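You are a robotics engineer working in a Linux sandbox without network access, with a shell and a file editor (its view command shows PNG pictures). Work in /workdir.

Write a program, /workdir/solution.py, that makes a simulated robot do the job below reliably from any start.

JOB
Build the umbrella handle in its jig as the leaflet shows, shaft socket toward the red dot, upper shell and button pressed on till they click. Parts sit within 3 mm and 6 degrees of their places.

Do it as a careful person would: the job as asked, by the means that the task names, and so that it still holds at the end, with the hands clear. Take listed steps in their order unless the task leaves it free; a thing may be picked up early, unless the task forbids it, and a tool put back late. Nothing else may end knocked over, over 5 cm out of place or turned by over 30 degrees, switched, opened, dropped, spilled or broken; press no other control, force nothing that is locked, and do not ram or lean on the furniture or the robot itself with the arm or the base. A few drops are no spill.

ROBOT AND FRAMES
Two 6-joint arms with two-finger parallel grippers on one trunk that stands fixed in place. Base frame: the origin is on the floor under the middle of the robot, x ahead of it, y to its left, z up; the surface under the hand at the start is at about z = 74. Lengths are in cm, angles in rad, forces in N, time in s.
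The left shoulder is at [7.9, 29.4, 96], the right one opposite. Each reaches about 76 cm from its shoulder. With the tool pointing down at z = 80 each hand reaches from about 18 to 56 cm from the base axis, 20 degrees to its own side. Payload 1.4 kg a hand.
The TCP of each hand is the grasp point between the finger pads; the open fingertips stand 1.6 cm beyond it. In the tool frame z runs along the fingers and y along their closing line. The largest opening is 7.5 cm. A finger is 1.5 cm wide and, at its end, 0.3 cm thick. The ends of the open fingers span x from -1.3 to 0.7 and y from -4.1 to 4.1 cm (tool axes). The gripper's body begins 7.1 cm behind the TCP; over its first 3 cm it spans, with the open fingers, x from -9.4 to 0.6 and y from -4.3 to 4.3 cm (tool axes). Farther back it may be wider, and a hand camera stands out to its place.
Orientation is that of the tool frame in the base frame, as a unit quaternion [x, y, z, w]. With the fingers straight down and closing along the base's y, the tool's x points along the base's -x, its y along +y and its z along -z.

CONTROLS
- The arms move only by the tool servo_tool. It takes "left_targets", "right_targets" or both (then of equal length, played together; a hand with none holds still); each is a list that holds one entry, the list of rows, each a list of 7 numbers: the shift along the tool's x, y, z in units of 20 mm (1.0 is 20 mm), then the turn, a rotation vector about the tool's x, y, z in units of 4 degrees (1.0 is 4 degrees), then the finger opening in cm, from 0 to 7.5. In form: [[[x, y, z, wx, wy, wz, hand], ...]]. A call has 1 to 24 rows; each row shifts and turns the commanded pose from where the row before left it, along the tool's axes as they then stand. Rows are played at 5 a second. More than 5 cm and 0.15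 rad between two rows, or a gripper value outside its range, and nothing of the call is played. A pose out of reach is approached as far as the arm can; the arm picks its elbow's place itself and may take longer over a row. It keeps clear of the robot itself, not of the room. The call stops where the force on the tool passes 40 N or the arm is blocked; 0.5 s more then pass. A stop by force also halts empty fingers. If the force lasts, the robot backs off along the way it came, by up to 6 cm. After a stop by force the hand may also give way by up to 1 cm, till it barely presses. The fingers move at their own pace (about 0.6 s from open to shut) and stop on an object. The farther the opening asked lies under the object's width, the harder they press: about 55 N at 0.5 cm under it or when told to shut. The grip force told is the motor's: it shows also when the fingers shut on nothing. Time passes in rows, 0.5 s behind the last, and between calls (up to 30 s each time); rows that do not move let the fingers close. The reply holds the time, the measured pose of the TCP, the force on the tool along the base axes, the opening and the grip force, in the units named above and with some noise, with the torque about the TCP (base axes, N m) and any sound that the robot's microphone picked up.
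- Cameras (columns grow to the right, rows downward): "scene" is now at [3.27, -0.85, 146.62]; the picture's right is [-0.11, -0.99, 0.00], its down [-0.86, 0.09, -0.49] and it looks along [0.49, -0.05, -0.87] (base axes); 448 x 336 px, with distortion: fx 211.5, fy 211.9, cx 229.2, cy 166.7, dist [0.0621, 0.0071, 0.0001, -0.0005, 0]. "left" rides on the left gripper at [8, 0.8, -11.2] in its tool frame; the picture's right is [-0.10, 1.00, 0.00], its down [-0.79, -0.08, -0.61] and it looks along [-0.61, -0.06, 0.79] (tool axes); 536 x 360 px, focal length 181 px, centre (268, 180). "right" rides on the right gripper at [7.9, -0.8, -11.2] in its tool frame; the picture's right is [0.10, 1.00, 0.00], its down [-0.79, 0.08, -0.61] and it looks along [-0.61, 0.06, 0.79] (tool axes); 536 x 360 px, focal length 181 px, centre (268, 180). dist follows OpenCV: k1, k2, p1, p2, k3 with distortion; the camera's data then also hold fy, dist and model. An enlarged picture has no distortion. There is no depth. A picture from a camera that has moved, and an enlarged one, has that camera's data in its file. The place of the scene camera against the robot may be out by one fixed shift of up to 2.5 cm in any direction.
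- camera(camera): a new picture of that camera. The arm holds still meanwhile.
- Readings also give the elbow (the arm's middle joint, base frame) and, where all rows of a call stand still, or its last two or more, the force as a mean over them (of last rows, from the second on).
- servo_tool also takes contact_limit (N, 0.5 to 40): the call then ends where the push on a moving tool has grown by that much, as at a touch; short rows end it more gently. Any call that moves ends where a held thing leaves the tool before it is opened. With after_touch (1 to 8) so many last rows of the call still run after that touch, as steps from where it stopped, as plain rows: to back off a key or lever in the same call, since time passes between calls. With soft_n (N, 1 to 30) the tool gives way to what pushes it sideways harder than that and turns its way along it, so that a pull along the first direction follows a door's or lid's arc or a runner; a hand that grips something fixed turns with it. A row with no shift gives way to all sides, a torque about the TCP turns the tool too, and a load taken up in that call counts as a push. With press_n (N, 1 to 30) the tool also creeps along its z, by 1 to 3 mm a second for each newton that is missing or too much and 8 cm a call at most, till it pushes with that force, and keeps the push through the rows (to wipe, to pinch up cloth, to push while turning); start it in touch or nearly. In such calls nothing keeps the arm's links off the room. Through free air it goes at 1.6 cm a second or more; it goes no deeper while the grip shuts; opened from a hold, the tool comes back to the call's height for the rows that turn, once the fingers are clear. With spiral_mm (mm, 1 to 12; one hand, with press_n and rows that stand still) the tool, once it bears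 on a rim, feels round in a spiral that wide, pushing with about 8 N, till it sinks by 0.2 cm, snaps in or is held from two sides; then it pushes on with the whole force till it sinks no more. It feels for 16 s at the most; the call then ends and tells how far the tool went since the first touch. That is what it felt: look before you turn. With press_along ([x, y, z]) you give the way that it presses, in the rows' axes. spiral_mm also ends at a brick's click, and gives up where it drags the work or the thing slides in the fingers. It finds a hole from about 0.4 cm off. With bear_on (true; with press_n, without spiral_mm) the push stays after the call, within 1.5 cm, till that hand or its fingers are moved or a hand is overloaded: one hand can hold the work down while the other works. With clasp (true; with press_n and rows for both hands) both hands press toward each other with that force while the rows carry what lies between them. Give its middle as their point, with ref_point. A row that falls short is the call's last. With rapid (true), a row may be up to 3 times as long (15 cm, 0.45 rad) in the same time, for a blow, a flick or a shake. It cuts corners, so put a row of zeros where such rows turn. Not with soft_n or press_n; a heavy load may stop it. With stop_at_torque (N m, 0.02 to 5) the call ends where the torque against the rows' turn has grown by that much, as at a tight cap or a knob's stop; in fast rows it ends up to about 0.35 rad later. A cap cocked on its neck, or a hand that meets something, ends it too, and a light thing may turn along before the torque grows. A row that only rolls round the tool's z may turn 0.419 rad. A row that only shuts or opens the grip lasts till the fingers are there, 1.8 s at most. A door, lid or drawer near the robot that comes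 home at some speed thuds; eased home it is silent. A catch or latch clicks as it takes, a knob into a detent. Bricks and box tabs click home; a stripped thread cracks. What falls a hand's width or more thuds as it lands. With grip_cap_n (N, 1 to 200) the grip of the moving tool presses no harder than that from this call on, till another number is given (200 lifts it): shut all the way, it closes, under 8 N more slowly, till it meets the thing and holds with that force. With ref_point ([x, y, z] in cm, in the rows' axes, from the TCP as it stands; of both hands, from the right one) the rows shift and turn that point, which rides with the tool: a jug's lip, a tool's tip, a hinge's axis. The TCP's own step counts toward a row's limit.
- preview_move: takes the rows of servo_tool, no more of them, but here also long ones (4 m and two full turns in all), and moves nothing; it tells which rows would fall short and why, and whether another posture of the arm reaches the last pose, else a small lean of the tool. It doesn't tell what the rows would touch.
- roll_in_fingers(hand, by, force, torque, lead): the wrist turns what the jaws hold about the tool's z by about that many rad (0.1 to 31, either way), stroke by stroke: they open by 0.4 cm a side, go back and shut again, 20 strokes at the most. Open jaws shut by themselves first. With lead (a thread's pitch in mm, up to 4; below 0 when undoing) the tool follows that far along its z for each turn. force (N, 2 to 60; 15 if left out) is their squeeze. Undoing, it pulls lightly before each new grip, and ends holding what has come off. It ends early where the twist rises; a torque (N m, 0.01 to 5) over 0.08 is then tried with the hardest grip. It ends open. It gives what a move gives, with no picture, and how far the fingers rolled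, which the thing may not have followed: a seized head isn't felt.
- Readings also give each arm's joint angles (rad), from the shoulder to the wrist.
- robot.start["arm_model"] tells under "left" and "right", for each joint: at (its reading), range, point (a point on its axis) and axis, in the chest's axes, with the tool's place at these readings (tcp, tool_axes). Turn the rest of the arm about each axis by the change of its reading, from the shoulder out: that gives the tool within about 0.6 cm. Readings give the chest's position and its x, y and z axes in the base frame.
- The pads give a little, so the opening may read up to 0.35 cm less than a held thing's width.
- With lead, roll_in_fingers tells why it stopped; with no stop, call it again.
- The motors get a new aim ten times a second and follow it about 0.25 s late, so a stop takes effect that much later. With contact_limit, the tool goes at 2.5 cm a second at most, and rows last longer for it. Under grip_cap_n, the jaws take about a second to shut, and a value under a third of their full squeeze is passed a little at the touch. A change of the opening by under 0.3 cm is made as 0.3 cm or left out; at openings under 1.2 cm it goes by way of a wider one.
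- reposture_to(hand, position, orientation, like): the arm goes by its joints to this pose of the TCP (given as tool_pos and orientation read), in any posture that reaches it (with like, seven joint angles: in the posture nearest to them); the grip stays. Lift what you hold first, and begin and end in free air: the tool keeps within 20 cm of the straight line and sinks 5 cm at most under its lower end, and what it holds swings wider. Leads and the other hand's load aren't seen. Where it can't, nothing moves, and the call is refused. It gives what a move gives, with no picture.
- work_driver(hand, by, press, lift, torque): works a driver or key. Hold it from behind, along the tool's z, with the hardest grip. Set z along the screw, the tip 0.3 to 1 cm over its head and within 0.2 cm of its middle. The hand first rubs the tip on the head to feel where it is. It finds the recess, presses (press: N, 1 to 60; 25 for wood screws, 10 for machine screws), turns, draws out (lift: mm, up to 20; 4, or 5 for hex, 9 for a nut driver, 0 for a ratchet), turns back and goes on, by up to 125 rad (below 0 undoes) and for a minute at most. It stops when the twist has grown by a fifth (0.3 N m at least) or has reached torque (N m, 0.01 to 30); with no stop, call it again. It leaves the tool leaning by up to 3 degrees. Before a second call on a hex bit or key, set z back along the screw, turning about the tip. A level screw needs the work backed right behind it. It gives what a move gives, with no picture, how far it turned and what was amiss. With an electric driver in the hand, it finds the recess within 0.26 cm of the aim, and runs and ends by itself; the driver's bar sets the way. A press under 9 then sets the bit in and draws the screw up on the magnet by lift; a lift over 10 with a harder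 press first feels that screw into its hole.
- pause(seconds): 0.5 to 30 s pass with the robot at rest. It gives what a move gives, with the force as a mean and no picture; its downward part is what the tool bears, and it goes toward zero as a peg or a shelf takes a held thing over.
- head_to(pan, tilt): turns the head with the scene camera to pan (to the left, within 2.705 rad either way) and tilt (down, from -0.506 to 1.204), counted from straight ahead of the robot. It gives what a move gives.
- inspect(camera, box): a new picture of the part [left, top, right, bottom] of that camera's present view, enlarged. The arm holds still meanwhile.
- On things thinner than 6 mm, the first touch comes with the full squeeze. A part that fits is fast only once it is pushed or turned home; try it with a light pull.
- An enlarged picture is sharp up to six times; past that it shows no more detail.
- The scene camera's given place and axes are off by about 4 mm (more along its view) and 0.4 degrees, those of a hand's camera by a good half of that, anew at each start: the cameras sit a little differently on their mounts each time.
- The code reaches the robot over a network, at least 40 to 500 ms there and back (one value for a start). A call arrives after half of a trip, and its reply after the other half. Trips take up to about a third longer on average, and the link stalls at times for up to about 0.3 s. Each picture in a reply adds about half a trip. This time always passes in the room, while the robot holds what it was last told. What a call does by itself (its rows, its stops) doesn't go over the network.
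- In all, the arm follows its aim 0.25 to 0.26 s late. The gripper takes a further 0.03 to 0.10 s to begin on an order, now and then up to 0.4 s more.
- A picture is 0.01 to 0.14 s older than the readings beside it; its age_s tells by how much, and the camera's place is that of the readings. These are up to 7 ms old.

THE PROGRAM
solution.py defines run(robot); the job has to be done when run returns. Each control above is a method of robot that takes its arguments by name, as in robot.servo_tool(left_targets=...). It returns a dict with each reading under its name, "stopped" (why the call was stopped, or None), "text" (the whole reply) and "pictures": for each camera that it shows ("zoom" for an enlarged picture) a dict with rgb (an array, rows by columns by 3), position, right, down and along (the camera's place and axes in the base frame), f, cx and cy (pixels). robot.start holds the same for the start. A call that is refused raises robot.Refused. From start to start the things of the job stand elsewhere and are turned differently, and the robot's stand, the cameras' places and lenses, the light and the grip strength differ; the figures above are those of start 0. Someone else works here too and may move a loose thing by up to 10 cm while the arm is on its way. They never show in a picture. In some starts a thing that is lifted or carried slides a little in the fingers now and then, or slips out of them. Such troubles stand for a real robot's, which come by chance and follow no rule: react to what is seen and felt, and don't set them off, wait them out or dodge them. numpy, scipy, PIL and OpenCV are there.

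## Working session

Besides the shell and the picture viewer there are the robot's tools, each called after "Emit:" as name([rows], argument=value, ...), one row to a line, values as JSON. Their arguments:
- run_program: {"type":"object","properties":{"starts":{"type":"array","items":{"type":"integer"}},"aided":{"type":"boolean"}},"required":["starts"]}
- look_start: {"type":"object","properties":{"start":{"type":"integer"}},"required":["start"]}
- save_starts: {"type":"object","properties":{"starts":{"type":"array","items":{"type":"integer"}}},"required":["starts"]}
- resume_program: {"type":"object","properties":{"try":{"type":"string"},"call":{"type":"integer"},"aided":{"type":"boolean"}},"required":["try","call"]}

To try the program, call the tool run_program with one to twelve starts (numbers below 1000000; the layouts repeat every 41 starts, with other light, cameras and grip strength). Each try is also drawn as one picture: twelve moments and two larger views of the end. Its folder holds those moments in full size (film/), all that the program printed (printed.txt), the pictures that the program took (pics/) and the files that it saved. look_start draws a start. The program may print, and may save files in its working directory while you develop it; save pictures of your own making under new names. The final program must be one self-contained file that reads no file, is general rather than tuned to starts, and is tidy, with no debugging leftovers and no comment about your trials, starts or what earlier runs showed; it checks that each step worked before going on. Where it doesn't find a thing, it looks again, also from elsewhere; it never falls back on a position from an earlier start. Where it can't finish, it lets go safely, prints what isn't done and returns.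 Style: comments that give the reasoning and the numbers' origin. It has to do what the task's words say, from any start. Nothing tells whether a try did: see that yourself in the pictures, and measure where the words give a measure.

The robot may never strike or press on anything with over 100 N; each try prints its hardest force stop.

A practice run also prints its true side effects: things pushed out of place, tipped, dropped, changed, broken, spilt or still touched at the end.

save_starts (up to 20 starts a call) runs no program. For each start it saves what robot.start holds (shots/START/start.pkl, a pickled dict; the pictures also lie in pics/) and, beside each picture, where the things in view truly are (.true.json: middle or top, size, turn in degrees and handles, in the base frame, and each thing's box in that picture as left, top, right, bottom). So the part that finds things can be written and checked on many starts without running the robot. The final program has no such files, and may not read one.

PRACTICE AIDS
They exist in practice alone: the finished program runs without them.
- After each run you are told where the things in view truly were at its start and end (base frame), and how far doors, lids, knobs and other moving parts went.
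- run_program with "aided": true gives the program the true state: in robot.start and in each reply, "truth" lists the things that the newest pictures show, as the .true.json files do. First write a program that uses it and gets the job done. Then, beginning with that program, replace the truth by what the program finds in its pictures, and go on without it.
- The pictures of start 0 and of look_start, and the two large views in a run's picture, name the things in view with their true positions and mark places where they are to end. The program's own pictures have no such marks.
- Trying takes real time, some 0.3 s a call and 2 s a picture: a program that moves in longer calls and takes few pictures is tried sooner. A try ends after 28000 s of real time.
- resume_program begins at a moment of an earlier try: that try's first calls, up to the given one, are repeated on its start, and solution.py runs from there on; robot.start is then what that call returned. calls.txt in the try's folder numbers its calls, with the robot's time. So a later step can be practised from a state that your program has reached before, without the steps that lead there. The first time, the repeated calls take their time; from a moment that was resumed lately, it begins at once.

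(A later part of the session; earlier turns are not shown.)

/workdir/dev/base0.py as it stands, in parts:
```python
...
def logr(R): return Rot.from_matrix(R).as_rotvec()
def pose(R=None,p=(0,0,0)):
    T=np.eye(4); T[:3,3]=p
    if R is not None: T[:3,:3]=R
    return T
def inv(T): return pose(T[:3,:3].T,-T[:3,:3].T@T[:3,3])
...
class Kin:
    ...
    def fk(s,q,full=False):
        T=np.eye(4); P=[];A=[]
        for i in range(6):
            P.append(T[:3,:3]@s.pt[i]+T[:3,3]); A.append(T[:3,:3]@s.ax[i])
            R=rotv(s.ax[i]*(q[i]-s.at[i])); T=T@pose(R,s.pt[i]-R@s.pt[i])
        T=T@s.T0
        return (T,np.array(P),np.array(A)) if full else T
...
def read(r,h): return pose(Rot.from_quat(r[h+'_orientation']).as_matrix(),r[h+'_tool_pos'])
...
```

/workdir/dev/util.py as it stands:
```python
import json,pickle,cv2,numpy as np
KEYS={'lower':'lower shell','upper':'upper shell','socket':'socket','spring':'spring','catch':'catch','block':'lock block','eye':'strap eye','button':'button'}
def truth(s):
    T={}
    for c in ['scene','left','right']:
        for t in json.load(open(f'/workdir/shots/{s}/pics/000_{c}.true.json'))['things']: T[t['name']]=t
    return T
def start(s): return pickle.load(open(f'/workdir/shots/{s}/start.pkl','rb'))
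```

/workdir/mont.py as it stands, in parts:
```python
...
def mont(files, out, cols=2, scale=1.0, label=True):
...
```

View /workdir/tmp/a.png

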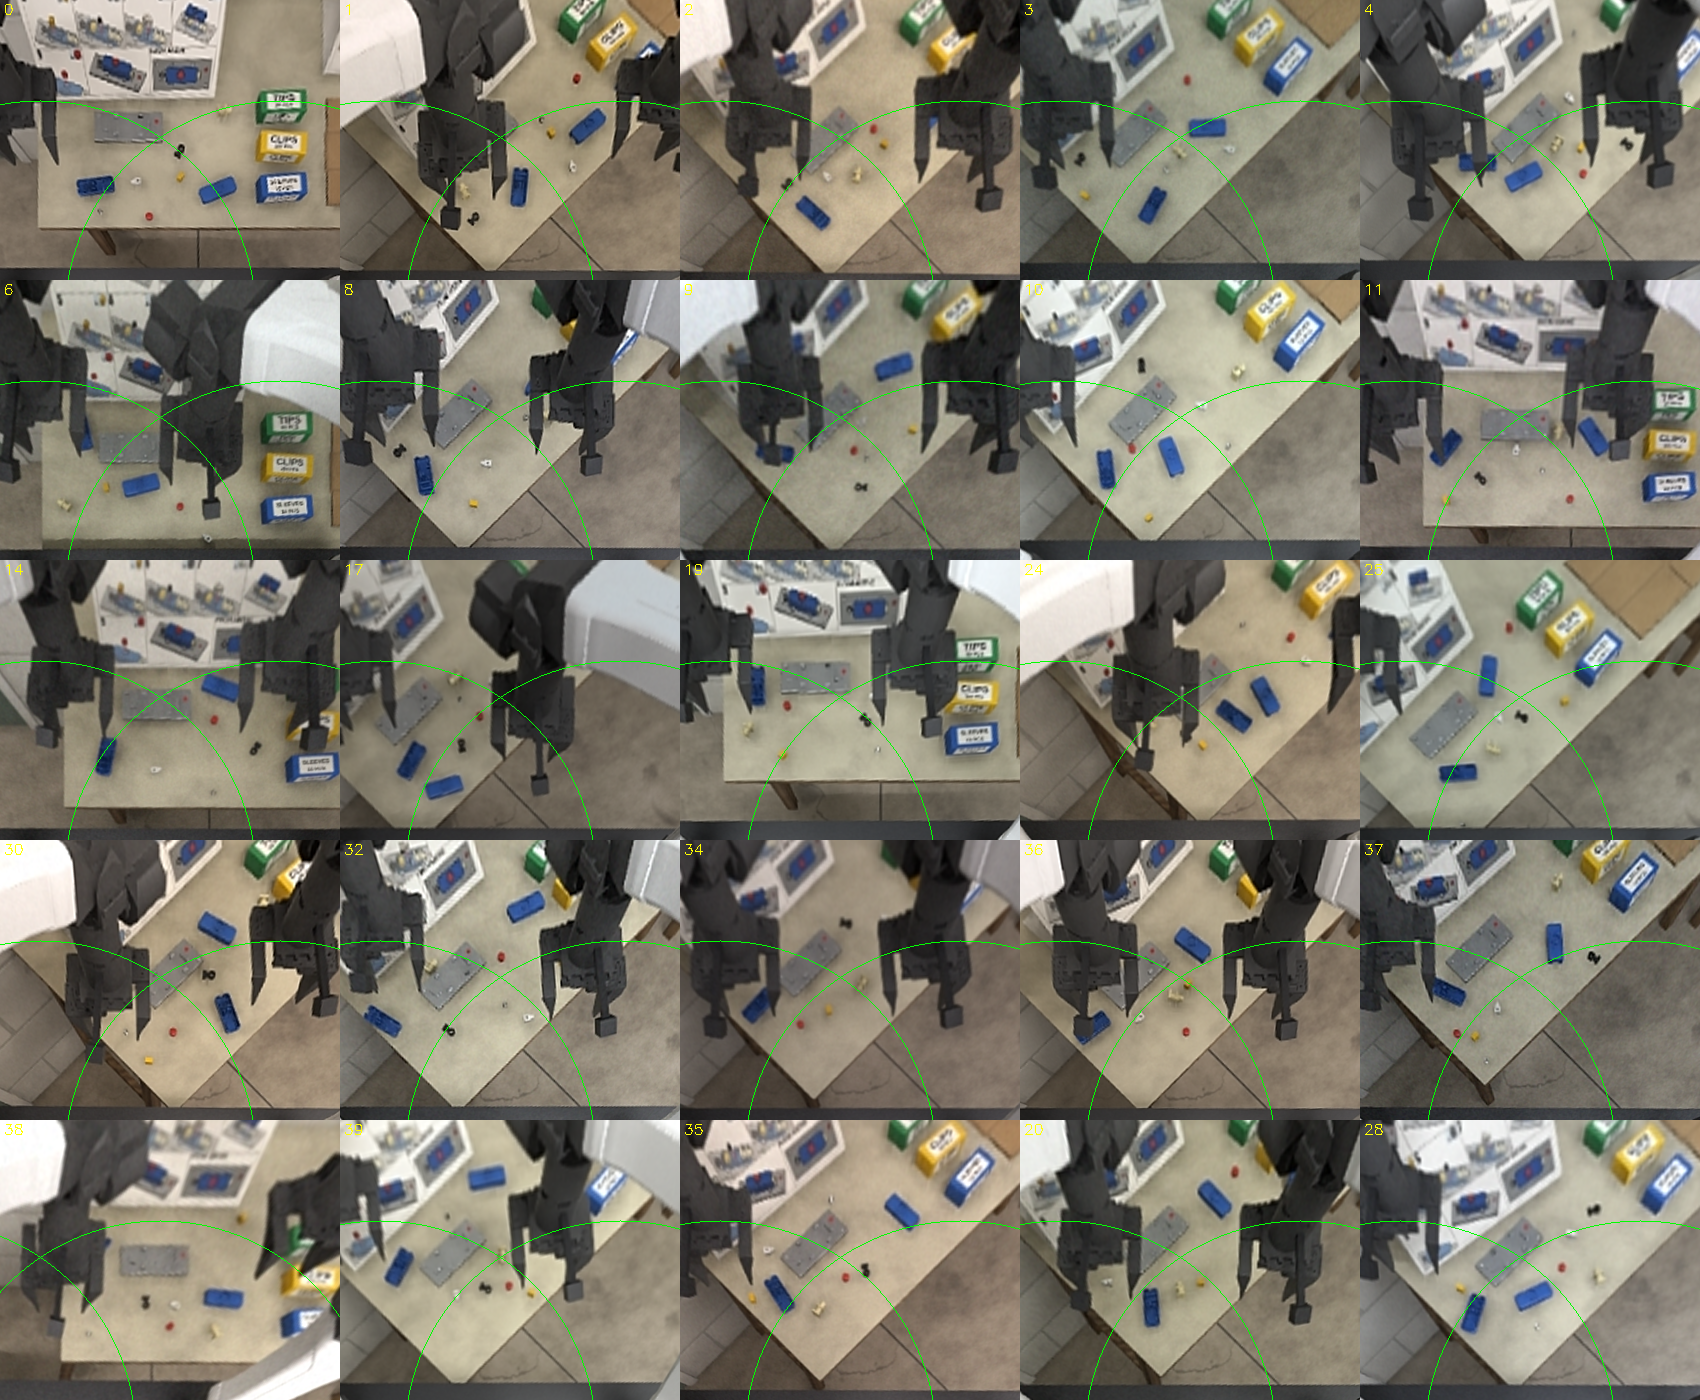

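```bash
cd /workdir && python - <<'E'
import sys; sys.path.insert(0,'/workdir/dev')
from util import *
for s in range(40):
    T=truth(s)
    for k,n in KEYS.items():
        for name,t in T.items():
            if n in name and (abs(t['foot_top_z'][0]-74)>0.05 or t['tilt']!=0): print(s,t)
print(truth(1)['leaflet'])
print([ (s,start(s)['chest position']) for s in range(0,40,5)])
for s in range(0,40,8):
    d=start(s); p=d['pictures']
    print(s,p['scene']['position'],p['scene']['f'],p['scene']['cx'],p['scene']['cy'],p['scene']['dist'],p['left']['f'],p['right']['f'],p['left']['rgb'].shape,p['scene']['rgb'].shape)
sys.path.insert(0,'/workdir/dev')
from base0 import *
def campose(p):
    U,_,V=np.linalg.svd(np.c_[p['right'],p['down'],p['along']]); return pose(U@V,p['position'])
for s in range(0,40,8):
    d=start(s)
    for h in ('left','right'):
        c=inv(read(d,h))@campose(d['pictures'][h]); K=Kin(d['arm_model'][h])
        T,P,A=K.fk(np.array([0,0,1.571,0,1.571,0]),True)
        print(s,h,c[:3,3],c[:3,2],T[:3,3],logr(T[:3,:3]))
print(P,A,T)
E
```

```text
{'name': 'leaflet', 'centre': [66.4, 12.4, 87.3], 'size': [42.0, 19.3, 26.5], 'yaw': -43.0, 'tilt': 0, 'foot_top_z': [74.0, 100.5], 'box': [308, 158, 536, 360]}
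[(0, [-0.01, -0.01, 95.99]), (5, [-0.02, 0.01, 95.99]), (10, [-0.0, -0.01, 96.01]), (15, [0.0, -0.0, 96.03]), (20, [0.01, 0.01, 96.01]), (25, [0.01, -0.0, 95.97]), (30, [0.01, 0.01, 96.01]), (35, [0.0, 0.01, 96.01])]
0 [  3.27  -0.85 146.62] 211.5 229.2 166.7 [ 0.0621  0.0071  0.0001 -0.0005  0.    ] 180.8 180.8 (360, 536, 3) (336, 448, 3)
8 [  2.97   1.72 146.49] 222.2 229.2 166.7 [ 0.0621  0.0071  0.0001 -0.0005  0.    ] 180.8 180.8 (360, 536, 3) (336, 448, 3)
16 [  3.28   0.93 146.65] 224.3 229.2 166.7 [ 0.0621  0.0071  0.0001 -0.0005  0.    ] 180.8 180.8 (360, 536, 3) (336, 448, 3)
24 [  3.84  -0.49 147.14] 207.5 229.2 166.7 [ 0.0621  0.0071  0.0001 -0.0005  0.    ] 180.8 180.8 (360, 536, 3) (336, 448, 3)
32 [  3.31   1.98 146.84] 203.7 229.2 166.7 [ 0.0621  0.0071  0.0001 -0.0005  0.    ] 180.8 180.8 (360, 536, 3) (336, 448, 3)
0 left [  8.02    0.871 -11.167] [-0.61  -0.057  0.791] [ 56.538  30.001 123.995] [-0.     1.571  0.   ]
0 right [  7.857  -0.76  -11.056] [-0.609  0.06   0.791] [ 56.529 -29.997 123.984] [0.    1.571 0.   ]
8 left [  8.036   0.747 -11.163] [-0.611 -0.058  0.789] [ 56.539  30.002 123.988] [-0.     1.571  0.   ]
8 right [  7.967  -0.694 -11.091] [-0.61   0.059  0.79 ] [ 56.524 -30.007 123.985] [ 0.     1.571 -0.   ]
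16 left [  7.898   0.713 -11.169] [-0.609 -0.06   0.791] [ 56.529  30.004 123.984] [-0.     1.571  0.   ]
16 right [  7.995  -0.807 -11.106] [-0.609  0.06   0.791] [ 56.53  -30.    123.996] [ 0.     1.571 -0.   ]
24 left [  7.856   0.736 -11.179] [-0.609 -0.06   0.791] [ 56.529  30.005 123.991] [0.    1.571 0.   ]
24 right [  8.01   -0.842 -11.058] [-0.61   0.058  0.79 ] [ 56.536 -30.006 123.994] [ 0.     1.571 -0.   ]
32 left [  7.988   0.911 -11.184] [-0.61 -0.06  0.79] [ 56.529  30.01  124.002] [-0.     1.571  0.   ]
32 right [  7.871  -0.762 -11.061] [-0.61   0.058  0.79 ] [ 56.536 -30.005 123.987] [ 0.     1.571 -0.   ]
[[  6.    -30.     91.91 ]
 [  8.003 -29.998  96.   ]
 [  7.999 -29.998 122.396]
 [ 32.506 -29.993 128.396]
 [ 39.907 -30.002 132.345]
 [ 43.436 -30.003 128.388]] [[ 0.  0.  1.]
 [-0.  1.  0.]
 [-0.  1. -0.]
 [-0.  1.  0.]
 [-0. -0. -1.]
 [ 1. -0. -0.]] [[ -0.      0.      1.     56.536]
 [  0.      1.     -0.    -30.005]
 [ -1.      0.     -0.    123.987]
 [  0.      0.      0.      1.   ]]
```

```bash
mkdir -p /workdir/src && cd /workdir && cat > src/10_geometry.py <<'E'
# ----------------------------------------------------------------------------
# Poses (4 x 4 matrices; cm and rad)
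# ----------------------------------------------------------------------------

def unit(v):
    return v / np.maximum(np.linalg.norm(v, axis=-1, keepdims=True), 1e-12)


def skew(v):
    return np.array([[0, -v[2], v[1]], [v[2], 0, -v[0]], [-v[1], v[0], 0.0]])


def rot(vector):
    return cv2.Rodrigues(np.asarray(vector, float))[0]


def rot_vector(matrix):
    return Rotation.from_matrix(matrix).as_rotvec()


def pose(matrix=None, place=(0, 0, 0)):
    out = np.eye(4)
    out[:3, 3] = place
    if matrix is not None:
        out[:3, :3] = matrix
    return out


def shift(x=0.0, y=0.0, z=0.0):
    return pose(None, (x, y, z))


def turn(x=0.0, y=0.0, z=0.0):
    return pose(rot((x, y, z)))


def inverse(t):
    return pose(t[:3, :3].T, -t[:3, :3].T @ t[:3, 3])


def apply(t, points):
    return np.asarray(points) @ t[:3, :3].T + t[:3, 3]


def nudge(six):
    """The small motion [shift, rotation vector] as a pose."""
    return pose(rot(six[3:]), six[:3])


def between(a, b):
    """The motion from pose a to pose b in a's axes: a @ nudge(result) == b."""
    d = inverse(a) @ b
    return np.r_[d[:3, 3], rot_vector(d[:3, :3])]


def adjoint(t):
    """Carries a small motion from the axes of t into those that t is given in."""
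    r = t[:3, :3]
    return np.block([[r, skew(t[:3, 3]) @ r], [np.zeros((3, 3)), r]])


def yaw_of(t):
    return np.arctan2(t[1, 0] - t[0, 1], t[0, 0] + t[1, 1])


def tilt_of(t):
    return np.arccos(np.clip(t[2, 2], -1, 1))


E
cat > src/20_shapes.py <<'E'
# ----------------------------------------------------------------------------
# Shapes: unions of convex prisms, some with prisms cut out of them
# ----------------------------------------------------------------------------

class Prism:
    """A convex outline (anticlockwise) drawn out from z0 to z1 in its own frame."""

    def __init__(self, outline, z0, z1, frame=np.eye(4), bevel=0.0, cuts=()):
        outline = np.asarray(outline, float)
        self.bevel, self.cuts = bevel, cuts
        self.low, self.high = (apply(frame, np.c_[outline, np.full(len(outline), z)])
                               for z in (z0, z1))
        self.axis = frame[:3, 2]
        self.sides = np.cross(unit(np.roll(self.low, -1, 0) - self.low), self.axis)
        self.normals = np.vstack([self.sides, self.axis, -self.axis])
        self.offsets = np.sum(self.normals * np.vstack([self.low, self.high[0], self.low[0]]), 1)

    def depth(self, points):
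        """Distance outside the nearest face; negative inside."""
        out = (points @ self.normals.T - self.offsets).max(1)
        for cut in self.cuts:
            out = np.maximum(out, -cut.depth(points))
        return out

    def span(self, origin, rays):
        """Where each line origin + t * ray enters and leaves the uncut prism."""
        rate = rays @ self.normals.T
        rate[np.abs(rate) < 1e-9] = 1e-9
        t = (self.offsets - self.normals @ origin) / rate
        return np.where(rate < 0, t, -np.inf).max(1), np.where(rate > 0, t, np.inf).min(1)

    def first_hit(self, origin, rays):
        """The t at which each line first meets material, or infinity."""
        near, far = self.span(origin, rays)
        holes = [cut.span(origin, rays) for cut in self.cuts]
        for enter, leave in holes * len(holes):
            near = np.where((enter <= near + 1e-6) & (leave > near), leave, near)
        return np.where((near < far - 1e-5) & (far > 0), near, np.inf)

    def edge_rows(self, spacing):
        """Points along all edges, as rows [point, tangent, normal 1, normal 2, bevel]."""
        rows = []
        ring = np.roll(self.low, -1, 0) - self.low
        ends = np.r_[0, np.cumsum(np.linalg.norm(ring, axis=1))]
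        count = int(np.ceil(ends[-1] / spacing))
        for along in (np.arange(count) + 0.5) * ends[-1] / count:
            i = np.searchsorted(ends, along) - 1
            for rim, cap in ((self.low, -self.axis), (self.high, self.axis)):
                point = rim[i] + unit(ring[i]) * (along - ends[i])
                rows.append(np.r_[point, unit(ring[i]), self.sides[i], cap, self.bevel])
        count = int(np.ceil(np.linalg.norm(self.high[0] - self.low[0]) / spacing))
        for i, (low, high) in enumerate(zip(self.low, self.high)):
            for part in (np.arange(count) + 0.5) / count:
                rows.append(np.r_[low + part * (high - low), self.axis,
                                  self.sides[i - 1], self.sides[i], self.bevel])
        return rows


def rectangle(x0, x1, y0, y1):
    return [(x0, y0), (x1, y0), (x1, y1), (x0, y1)]


def circle(x, y, radius, corners=32, start=0.0):
    angles = start + np.arange(corners) * 2 * np.pi / corners
    return np.c_[x + radius * np.cos(angles), y + radius * np.sin(angles)]


def rounded(half_x, half_y, radius):
    arcs = []
    for quarter, (sx, sy) in enumerate(((1, 1), (-1, 1), (-1, -1), (1, -1))):
        angles = (quarter + np.linspace(0, 1, 7)) * np.pi / 2
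        arcs.append(np.c_[sx * (half_x - radius) + radius * np.cos(angles),
                          sy * (half_y - radius) + radius * np.sin(angles)])
    return np.vstack(arcs)


def box(x0, x1, y0, y1, z0, z1, **more):
    return Prism(rectangle(*sorted((x0, x1)), *sorted((y0, y1))), z0, z1, **more)


class Shape:
    """A rigid body: tells which of its edges a camera sees and what it hides."""

    def __init__(self, prisms, spacing):
        self.prisms = prisms
        self.corners = np.vstack([np.vstack([p.low, p.high]) for p in prisms])
        self.low, self.high = self.corners.min(0), self.corners.max(0)
        rows = np.array([row for p in prisms for q in (p, *p.cuts) for row in q.edge_rows(spacing)])
        point, tangent, one, two = (rows[:, i:i + 3] for i in (0, 3, 6, 9))
        # Faces that meet at under 25 degrees are facets of one round surface.
        smooth = np.sum(one * two, 1) > 0.9
        # Of the four quarters round a true edge, one or three hold material;
        # edges that are buried or cut away fail this test.
        into_two, into_one = unit(np.cross(tangent, one)), unit(np.cross(tangent, two))
        into_two *= np.sign(np.sum(into_two * two, 1))[:, None]
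        into_one *= np.sign(np.sum(into_one * one, 1))[:, None]
        signs = np.array([(-1, -1), (-1, 1), (1, -1), (1, 1)])
        full = np.array([self.depth(point + 0.01 * (a * into_one + b * into_two)) < 0
                         for a, b in signs]).T
        convex, concave = full.sum(1) == 1, full.sum(1) == 3
        outward = np.where(convex[:, None], -signs[full.argmax(1)], signs[full.argmin(1)])
        on_skin = (self.depth(point - 0.01 * one) < 0) & (self.depth(point + 0.01 * one) > 0)
        outward[smooth] = 1
        keep = np.where(smooth, on_skin, convex | concave)
        self.point, self.tangent = point[keep], tangent[keep]
        self.one, self.two = (one * outward[:, :1])[keep], (two * outward[:, 1:])[keep]
        self.smooth, self.concave = smooth[keep], (concave & ~smooth)[keep]
        self.bevel = np.where(convex & ~smooth, rows[:, 12], 0)[keep]

    def depth(self, points):
        return np.min([p.depth(points) for p in self.prisms], 0)

    def first_hit(self, origin, rays):
        return np.min([p.first_hit(origin, rays) for p in self.prisms], 0)

    def edges_from(self, eye):
        """The edge points seen from eye, their tangents, outward normals and kind."""
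        sight = unit(eye - self.point)
        facing_one, facing_two = np.sum(self.one * sight, 1), np.sum(self.two * sight, 1)
        contour = ((facing_one > 0) != (facing_two > 0)) & ~self.concave
        crease = (np.minimum(facing_one, facing_two) > 0.15) & ~self.smooth
        take = contour | crease
        sight, contour, tangent = sight[take], contour[take], self.tangent[take]
        one, two, corner = self.one[take], self.two[take], self.point[take]
        middle = unit(one + two)
        across = unit(np.cross(tangent, sight))
        across *= np.where(np.sum(across * middle, 1) < 0, -1, 1)[:, None]
        # A rounded edge shows where its little cylinder turns away from the eye.
        axis = -(one + two) / (1 + np.sum(one * two, 1))[:, None]
        point = corner + self.bevel[take, None] * (axis + np.where(contour[:, None], across, middle))
        probe = corner + 0.02 * np.where(contour[:, None], across, middle)
        hit = self.first_hit(eye, probe - eye)
        seen = hit > 0.995
        kind = np.where(contour, np.where(np.isinf(hit), OUTLINE, STEP), CREASE)
        return point[seen], tangent[seen], across[seen], kind[seen]


# An outline has the background behind it, a step more of the same body.
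OUTLINE, STEP, CREASE = range(3)


E
cat > dev/lib.py <<'E'
import sys, glob, pickle, json, os
import numpy as np, cv2
from scipy.spatial.transform import Rotation
np.set_printoptions(precision=3, suppress=True, linewidth=200)
sys.path.insert(0,'/workdir'); from mont import mont
for f in ['10_geometry','20_shapes']: exec(open(f'/workdir/src/{f}.py').read())
def campose(p):
    U,_,V=np.linalg.svd(np.c_[p['right'],p['down'],p['along']]); return pose(U@V,p['position'])
def proj(p,X): return np.c_[p['f']*X[:,0]/X[:,2]+p['cx']-0.5,p['f']*X[:,1]/X[:,2]+p['cy']-0.5]
def rectify(p,T,z,xr,yr,s):
    X,Y=np.meshgrid(np.arange(xr[0],xr[1],1/s),np.arange(yr[1],yr[0],-1/s))
    uv=proj(p,apply(T,np.c_[X.ravel(),Y.ravel(),np.full(X.size,z)])).reshape(*X.shape,2).astype(np.float32)
    return cv2.remap(np.ascontiguousarray(p['rgb'][:,:,::-1]),uv[...,0],uv[...,1],cv2.INTER_CUBIC)
def grid(im,xr,yr,s,step=1.0,col=(0,255,255)):
    o=im.copy()
    for x in np.arange(np.ceil(xr[0]),xr[1],step):
        u=int(round((x-xr[0])*s)); cv2.line(o,(u,0),(u,im.shape[0]),col,1); cv2.putText(im,f'{x:g}',(u+2,12),0,0.4,col,1)
    for y in np.arange(np.ceil(yr[0]),yr[1],step):
        v=int(round((yr[1]-y)*s)); cv2.line(o,(0,v),(im.shape[1],v),col,1); cv2.putText(im,f'{y:g}',(2,v-2),0,0.4,col,1)
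    return cv2.addWeighted(im,0.8,o,0.2,0)
def edges(shape,T):
    eye=inverse(T)[:3,3]; P,Tn,A,K=shape.edges_from(eye); return P,Tn,A,K
def draw(p,shape,T,im=None,sc=1):
    if im is None: im=cv2.resize(np.ascontiguousarray(p['rgb'][:,:,::-1]),None,fx=sc,fy=sc,interpolation=cv2.INTER_CUBIC)
    P,_,_,K=edges(shape,T); uv=(proj(p,apply(T,P))+0.5)*sc-0.5
    for (u,v),k in zip(uv,K): cv2.circle(im,(int(round(u)),int(round(v))),0 if sc<2 else 1,[(0,255,0),(0,255,255),(255,0,255)][k],-1)
    return im
def measure(p,shape,T,R,kinds=(0,1,2),minstr=2.0):
    if '_f' not in p: p['_f']=cv2.GaussianBlur(np.sqrt(p['rgb'].astype(np.float32)/255)*255,(0,0),0.7)
    P,Tn,A,K=edges(shape,T); m=np.isin(K,kinds); P,Tn,A,K=P[m],Tn[m],A[m],K[m]
    X=apply(T,P); uv=proj(p,X); t=unit(proj(p,apply(T,P+0.01*Tn))-uv); n=np.c_[t[:,1],-t[:,0]]
    n*=np.sign(np.sum(n*(proj(p,apply(T,P+0.01*A))-uv),1))[:,None]
    H,W=p['rgb'].shape[:2]; m=(uv[:,0]>3)&(uv[:,0]<W-4)&(uv[:,1]>3)&(uv[:,1]<H-4)
    P,uv,t,n,K,X=P[m],uv[m],t[m],n[m],K[m],X[m]
    s=np.arange(-R-2,R+2.01,0.5); prof=0
    for a in (-1.5,0,1.5):
        g=(uv[:,None]+s[None,:,None]*n[:,None]+a*t[:,None]).astype(np.float32)
        prof=prof+cv2.remap(p['_f'],g[...,0],g[...,1],cv2.INTER_LINEAR,borderMode=cv2.BORDER_REPLICATE)/3
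    D=(prof[:,3:]-prof[:,:-3])/1.5; s=(s[3:]+s[:-3])/2
    lum=D.mean(2); ch=np.linalg.norm(D-lum[...,None],axis=2); S=np.sqrt(lum**2+(2*ch)**2)
    pk=(S[:,1:-1]>=S[:,:-2])&(S[:,1:-1]>S[:,2:])
    sc=np.where(pk,S[:,1:-1],0)*np.exp(-0.5*(s[1:-1]/(0.8*R))**2); j=sc.argmax(1)+1; i=np.arange(len(j))
    a,b,c=S[i,j-1],S[i,j],S[i,j+1]; off=s[j]+0.25*(a-c)/np.minimum(a-2*b+c,-1e-6)
    ok=(sc.max(1)>minstr)
    return dict(P=P[ok],uv=(uv+off[:,None]*n)[ok],n=n[ok],K=K[ok],off=off[ok],S=b[ok],tot=len(ok))
def jac(p,T,P,n):
    X=apply(T,P); g=np.c_[n*p['f']/X[:,2:],-np.sum(n*X[:,:2],1)*p['f']/X[:,2]**2]@T[:3,:3]
    return np.c_[g,np.cross(P,g)]
def fit(p,shape,T,Rs=(20,12,8,5,3,2,2),prior=np.array([2,2,2,.1,.1,.3]),inner=3):
    T0=T.copy()
    for R in Rs:
        m=measure(p,shape,T,R,(0,) if R>inner else (0,1,2))
        for it in range(5):
            r=np.sum((m['uv']-proj(p,apply(T,m['P'])))*m['n'],1); Jm=jac(p,T,m['P'],m['n'])
            c=max(0.7,R*0.6*0.7**it); w=np.where(m['K']==2,0.3,1)/(1+(r/c)**2)**2/c**2*np.minimum(1,m['S']/6)/5
            H=Jm.T@(Jm*w[:,None])+np.diag(1/prior**2); T=T@nudge(np.linalg.solve(H,Jm.T@(w*r)+between(T,T0)/prior**2))
    return T,(np.mean(np.abs(r)<1)*len(r)/m['tot'],np.median(np.abs(r)))
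def coarse(p,shape,T,R=90):
    f=cv2.GaussianBlur(np.sqrt(p['rgb'].astype(np.float32)/255)*255,(0,0),2)
    gx,gy=cv2.Sobel(f,-1,1,0)/8,cv2.Sobel(f,-1,0,1)/8
    P,Tn,A,K=edges(shape,T); m=K==0; P,Tn=P[m],Tn[m]
    uv=proj(p,apply(T,P)); t=unit(proj(p,apply(T,P+0.01*Tn))-uv); b=(np.round(np.arctan2(t[:,0],-t[:,1])/np.pi*8).astype(int))%8
    maps=[np.pad(cv2.GaussianBlur(np.tanh(np.linalg.norm(gx*np.cos(k*np.pi/8)+gy*np.sin(k*np.pi/8),axis=2)/4)**2-0.5*np.tanh(np.linalg.norm(-gx*np.sin(k*np.pi/8)+gy*np.cos(k*np.pi/8),axis=2)/4)**2,(0,0),2),R+300) for k in range(8)]
    S=0
    for (u,v),k in zip(np.round(uv).astype(int)+300,b):
        if 0<=u<536+600 and 0<=v<360+600: S=S+maps[k][v:v+2*R+1,u:u+2*R+1]
    j,i=np.unravel_index(S.argmax(),S.shape); c=T[:3,3]; d=c+np.array([i-R,j-R,0])*c[2]/p['f']
    return pose(rot(np.cross(unit(c),unit(d))))@T
E
cat > dev/m1.py <<'E'
from lib import *
L=pickle.load(open('/workdir/runs/005_start0/log.pkl','rb'))['log']
def tpose(t): return shift(*t['centre'][:2],74)@turn(z=np.radians(t['yaw']))
sh=Shape([Prism(rounded(4.6,1.9,0.8),0,1.4,bevel=0.05)],0.15)
out=[]
for i in (7,3,4,8):
    p=L[i]['pic']; T0=inverse(campose(p))@tpose(L[i]['truth']['blue lower shell'])
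    T=coarse(p,sh,T0); T,q=fit(p,sh,T,inner=0); print(i,q,between(T0,T))
    if i in(7,3):
        im=rectify(p,T,1.4,(-5,5),(-2.3,2.3),150); im=np.clip(im*1.8,0,255).astype(np.uint8); out.append(grid(im,(-5,5),(-2.3,2.3),150,0.5))
    print(inverse(T)[:3,3])
mont(out,'/workdir/tmp/a.png',1)
E
cd dev && python m1.py
```

```text
7 (np.float64(0.8606060606060606), np.float64(0.11409985202780891)) [ 0.065  0.152 -0.191  0.015  0.002 -0.009]
[-1.375 -0.422 19.006]
3 (np.float64(0.772972972972973), np.float64(0.11222581000664208)) [ 0.122  0.628 -0.527  0.161 -0.001 -0.005]
[-3.812 -1.981 18.983]
4 (np.float64(0.772972972972973), np.float64(0.19889570640379173)) [ 0.317  0.52   0.289 -0.09  -0.017 -0.01 ]
[ -6.677 -11.158  13.381]
8 (np.float64(0.8666666666666667), np.float64(0.12388974609899672)) [-0.22   0.177 -0.086  0.112 -0.    -0.007]
[ 4.752 -1.494 18.149]
```

View /workdir/tmp/a.png

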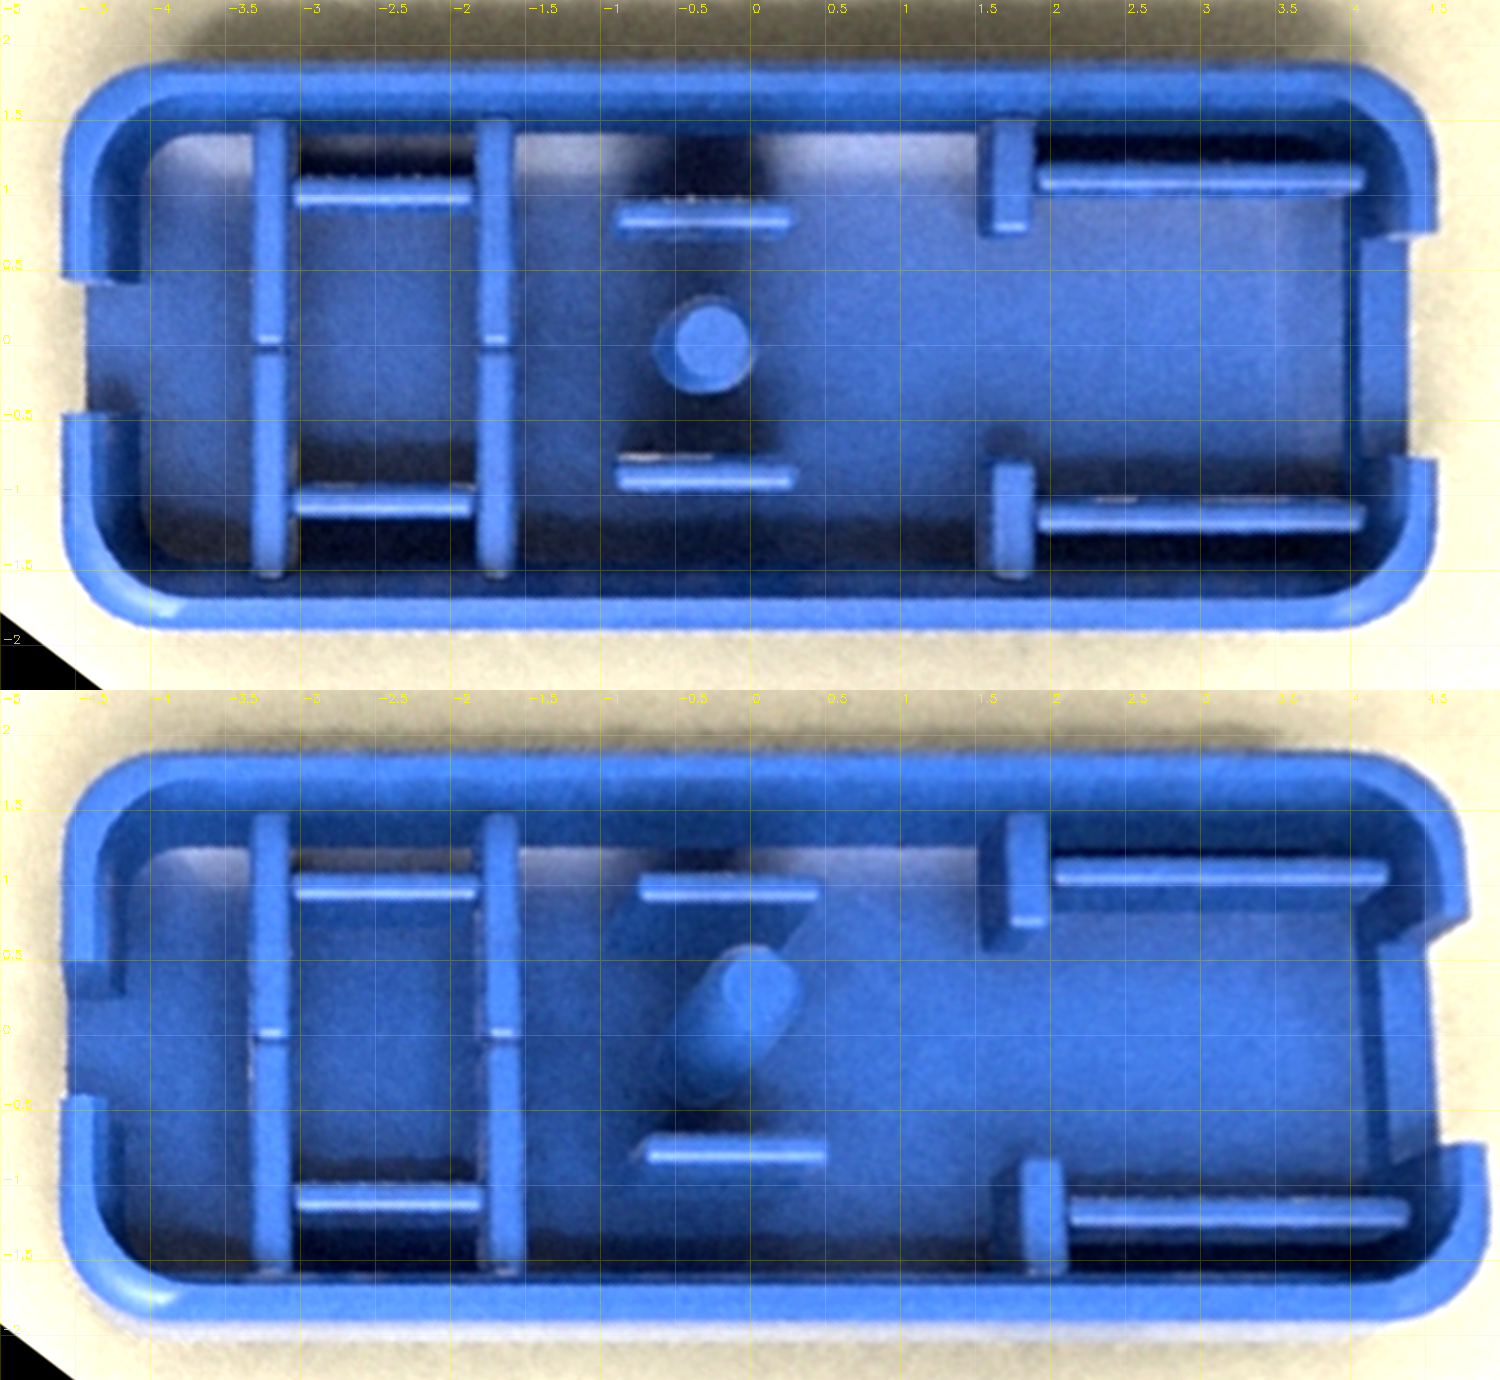

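```bash
cd /workdir/dev && cat >> lib.py <<'E'
from scipy.spatial import cKDTree
def tpose(t): return shift(*t['centre'][:2],t['foot_top_z'][0])@turn(z=np.radians(t['yaw']))
def fit_dims(make,par,free,pics,Ts,Rs=(5,4,3,2,2),sig=0.1,T0s=None,verbose=True,tprior=np.array([2,2,2,.1,.1,.3])):
    par=dict(par); p0=dict(par); Ts=[T.copy() for T in Ts]; T0s=T0s or [T.copy() for T in Ts]
    for R in Rs:
        sh=make(par); alt=[make({**par,k:par[k]+0.004}) for k in free]; nk=len(free); N=nk+6*len(pics); rows=[]
        for i,(p,T) in enumerate(zip(pics,Ts)):
            m=measure(p,sh,T,R,minstr=1.2); Jm=np.zeros((len(m['P']),N)); Jm[:,nk+6*i:nk+6*i+6]=jac(p,T,m['P'],m['n'])
            P0,Tn0,A0,_=edges(sh,T); i0=cKDTree(P0).query(m['P'])[1]
            for k,a in enumerate(alt):
                P,Tn,A,_=edges(a,T); d,j=cKDTree(np.c_[P,A*0.3,np.abs(Tn)*.3]).query(np.c_[m['P'],A0[i0]*0.3,np.abs(Tn0[i0])*.3])
                dp=P[j]-m['P']; Jm[:,k]=np.where(d<0.02,np.sum(Jm[:,nk+6*i:nk+6*i+3]*dp,1)/0.004,0)
            rows.append((Jm,m['off'],np.where(m['K']==2,0.3,1)*np.minimum(1,m['S']/5)))
        Jm,r,w0=[np.concatenate(x) for x in zip(*rows)]; x=np.zeros(N)
        pw=np.r_[np.full(nk,1/sig**2),np.tile(1/tprior**2,len(pics))]; pm=np.r_[[p0[k]-par[k] for k in free],np.concatenate([between(T,T0) for T,T0 in zip(Ts,T0s)])]
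        for it in range(8):
            c=max(0.6,R*0.7*0.75**it); e=r-Jm@x; w=w0/(1+(e/c)**2)**2/c**2/5
            H=Jm.T@(Jm*w[:,None])+np.diag(pw); x=np.linalg.solve(H,Jm.T@(w*r)+pw*pm)
        for k,v in zip(free,x): par[k]+=v
        Ts=[T@nudge(x[nk+6*i:nk+6*i+6]) for i,T in enumerate(Ts)]
    sd=np.sqrt(np.diag(np.linalg.inv(H)))
    if verbose: print('inl',np.mean(np.abs(e)<1).round(2),'med',np.median(np.abs(e)).round(2),' '.join(f'{k}={par[k]:.3f}({s:.3f})' for k,s in zip(free,sd)))
    return par,Ts
ALONG_X=np.array([[0,0,1,0],[1,0,0,0],[0,1,0,0],[0,0,0,1.]])
E
cat > m2.py <<'E'
from lib import *
L=pickle.load(open('/workdir/runs/005_start0/log.pkl','rb'))['log']
def lower(d):
    g=type('o',(),d); b=0.04
    cuts=[Prism(rounded(4.6-g.wall,1.9-g.wall,g.Ri),g.floor,g.H),box(-4.6,-4.6+g.wall,-g.ne,g.ne,g.floor,g.H),box(4.6-g.wall,4.6,-g.ns,g.ns,g.nsz,g.H)]
    P=[Prism(rounded(4.6,1.9,g.R),0,g.H,cuts=cuts),Prism(circle(g.px,0,g.pr,24),0.1,g.pz),Prism(circle(g.px,0,g.pr2,24),g.pz,2.4)]
    P+=[box(g.a0,g.a1,-1.7,1.7,0.1,g.az,bevel=b),box(g.b0,g.b1,-1.7,1.7,0.1,g.az,bevel=b)]
    for s in (1,-1):
        P+=[box(g.a1,g.b0,s*g.c0,s*g.c1,0.1,g.cz,bevel=b),box(g.g0,g.g1,s*g.gy0,s*g.gy1,0.1,g.gz,bevel=b),box(g.s0,g.s1,s*g.sy,s*1.7,0.1,g.sz,bevel=b),box(g.r0,g.r1,s*g.ry0,s*g.ry1,0.1,g.rz,bevel=b)]
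    return Shape(P,0.1)
par=dict(wall=0.25,Ri=0.55,R=0.8,floor=0.2,H=1.4,ne=0.45,ns=0.78,nsz=0.5,px=-0.3,pr=0.3,pr2=0.25,pz=2.3,a0=-3.4,a1=-3.16,b0=-1.86,b1=-1.62,az=0.9,c0=1.0,c1=1.15,cz=0.9,g0=-0.9,g1=0.3,gy0=0.78,gy1=0.92,gz=1.6,s0=1.7,s1=1.95,sy=0.8,sz=0.9,r0=2.0,r1=4.2,ry0=1.08,ry1=1.23,rz=0.9)
if __name__=='__main__':
    pics=[L[i]['pic'] for i in range(3,10)]; Ts=[]; T0s=[]
    sh=lower(par)
    for i in range(3,10):
        p=L[i]['pic']; T0=inverse(campose(p))@tpose(L[i]['truth']['blue lower shell']); T0s.append(T0)
        T,q=fit(p,sh,coarse(p,sh,T0),inner=0,prior=np.array([2,2,2,.02,.02,.3])); Ts.append(T); print(q,between(T0,T))
    par,Ts=fit_dims(lower,par,list(par),pics,Ts,Rs=(6,5,4,3,2,2),T0s=T0s,sig=0.2)
    for T,T0 in zip(Ts,T0s): print(between(T0,T))
    sh=lower(par); pickle.dump((par,Ts),open('lower.pkl','wb'))
    ims=[]
    for k in (1,2,4,6):
        p=dict(pics[k]); p['rgb']=np.clip(p['rgb']*1.6,0,255).astype(np.uint8); ims.append(draw(p,sh,Ts[k],sc=2)[:,150:950])
    mont(ims,'/workdir/tmp/a.png',2)
E
time python m2.py
```

```text
(np.float64(0.8361204013377926), np.float64(0.1866923735109145)) [ 0.122  0.443 -0.415  0.014  0.006 -0.004]
(np.float64(0.6597938144329897), np.float64(0.18119047956856132)) [ 0.721  0.999 -0.316  0.007 -0.015 -0.008]
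(np.float64(0.7482758620689656), np.float64(0.28799512043044717)) [ 0.834 -0.378 -0.482  0.007 -0.032  0.003]
(np.float64(0.813953488372093), np.float64(0.19960769918042728)) [ 0.844 -0.173 -0.052 -0.021 -0.02  -0.009]
(np.float64(0.8339100346020761), np.float64(0.1607134997064538)) [ 0.067  0.152 -0.234  0.014  0.    -0.009]
(np.float64(0.7821428571428571), np.float64(0.15881242006651544)) [-0.234  0.208 -0.516  0.009  0.004 -0.006]
(np.float64(0.6931034482758621), np.float64(0.18152545817502075)) [-1.098  0.613 -1.174 -0.003 -0.003 -0.013]
inl 0.74 med 0.44 wall=0.301(0.004) Ri=0.415(0.024) R=0.704(0.011) floor=0.078(0.014) H=1.005(0.008) ne=0.460(0.006) ns=0.761(0.006) nsz=0.021(0.019) px=-0.315(0.006) pr=0.304(0.004) pr2=0.253(0.008) pz=2.200(0.031) a0=-3.349(0.008) a1=-3.100(0.005) b0=-1.788(0.006) b1=-1.559(0.006) az=0.719(0.014) c0=0.967(0.005) c1=1.157(0.005) cz=0.787(0.012) g0=-0.876(0.006) g1=0.282(0.008) gy0=0.769(0.005) gy1=0.948(0.005) gz=1.402(0.014) s0=1.692(0.009) s1=1.709(0.010) sy=0.765(0.010) sz=0.720(0.019) r0=1.921(0.011) r1=4.203(0.011) ry0=1.054(0.004) ry1=1.255(0.004) rz=0.800(0.011)
[ 0.147  0.337  0.241  0.016 -0.005 -0.007]
[ 0.29   0.5    0.605  0.032 -0.009 -0.003]
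[ 0.506 -0.035  0.409  0.025 -0.013 -0.005]
[ 0.827 -0.113  0.43   0.029 -0.011 -0.011]
[ 0.057  0.154  0.124  0.025 -0.007 -0.009]
[-0.215  0.17  -0.033  0.037 -0.013 -0.008]
[-0.703  0.335 -0.291 -0.053 -0.021 -0.02 ]
real	0m30.093s
user	0m30.576s
sys	0m0.448s
```

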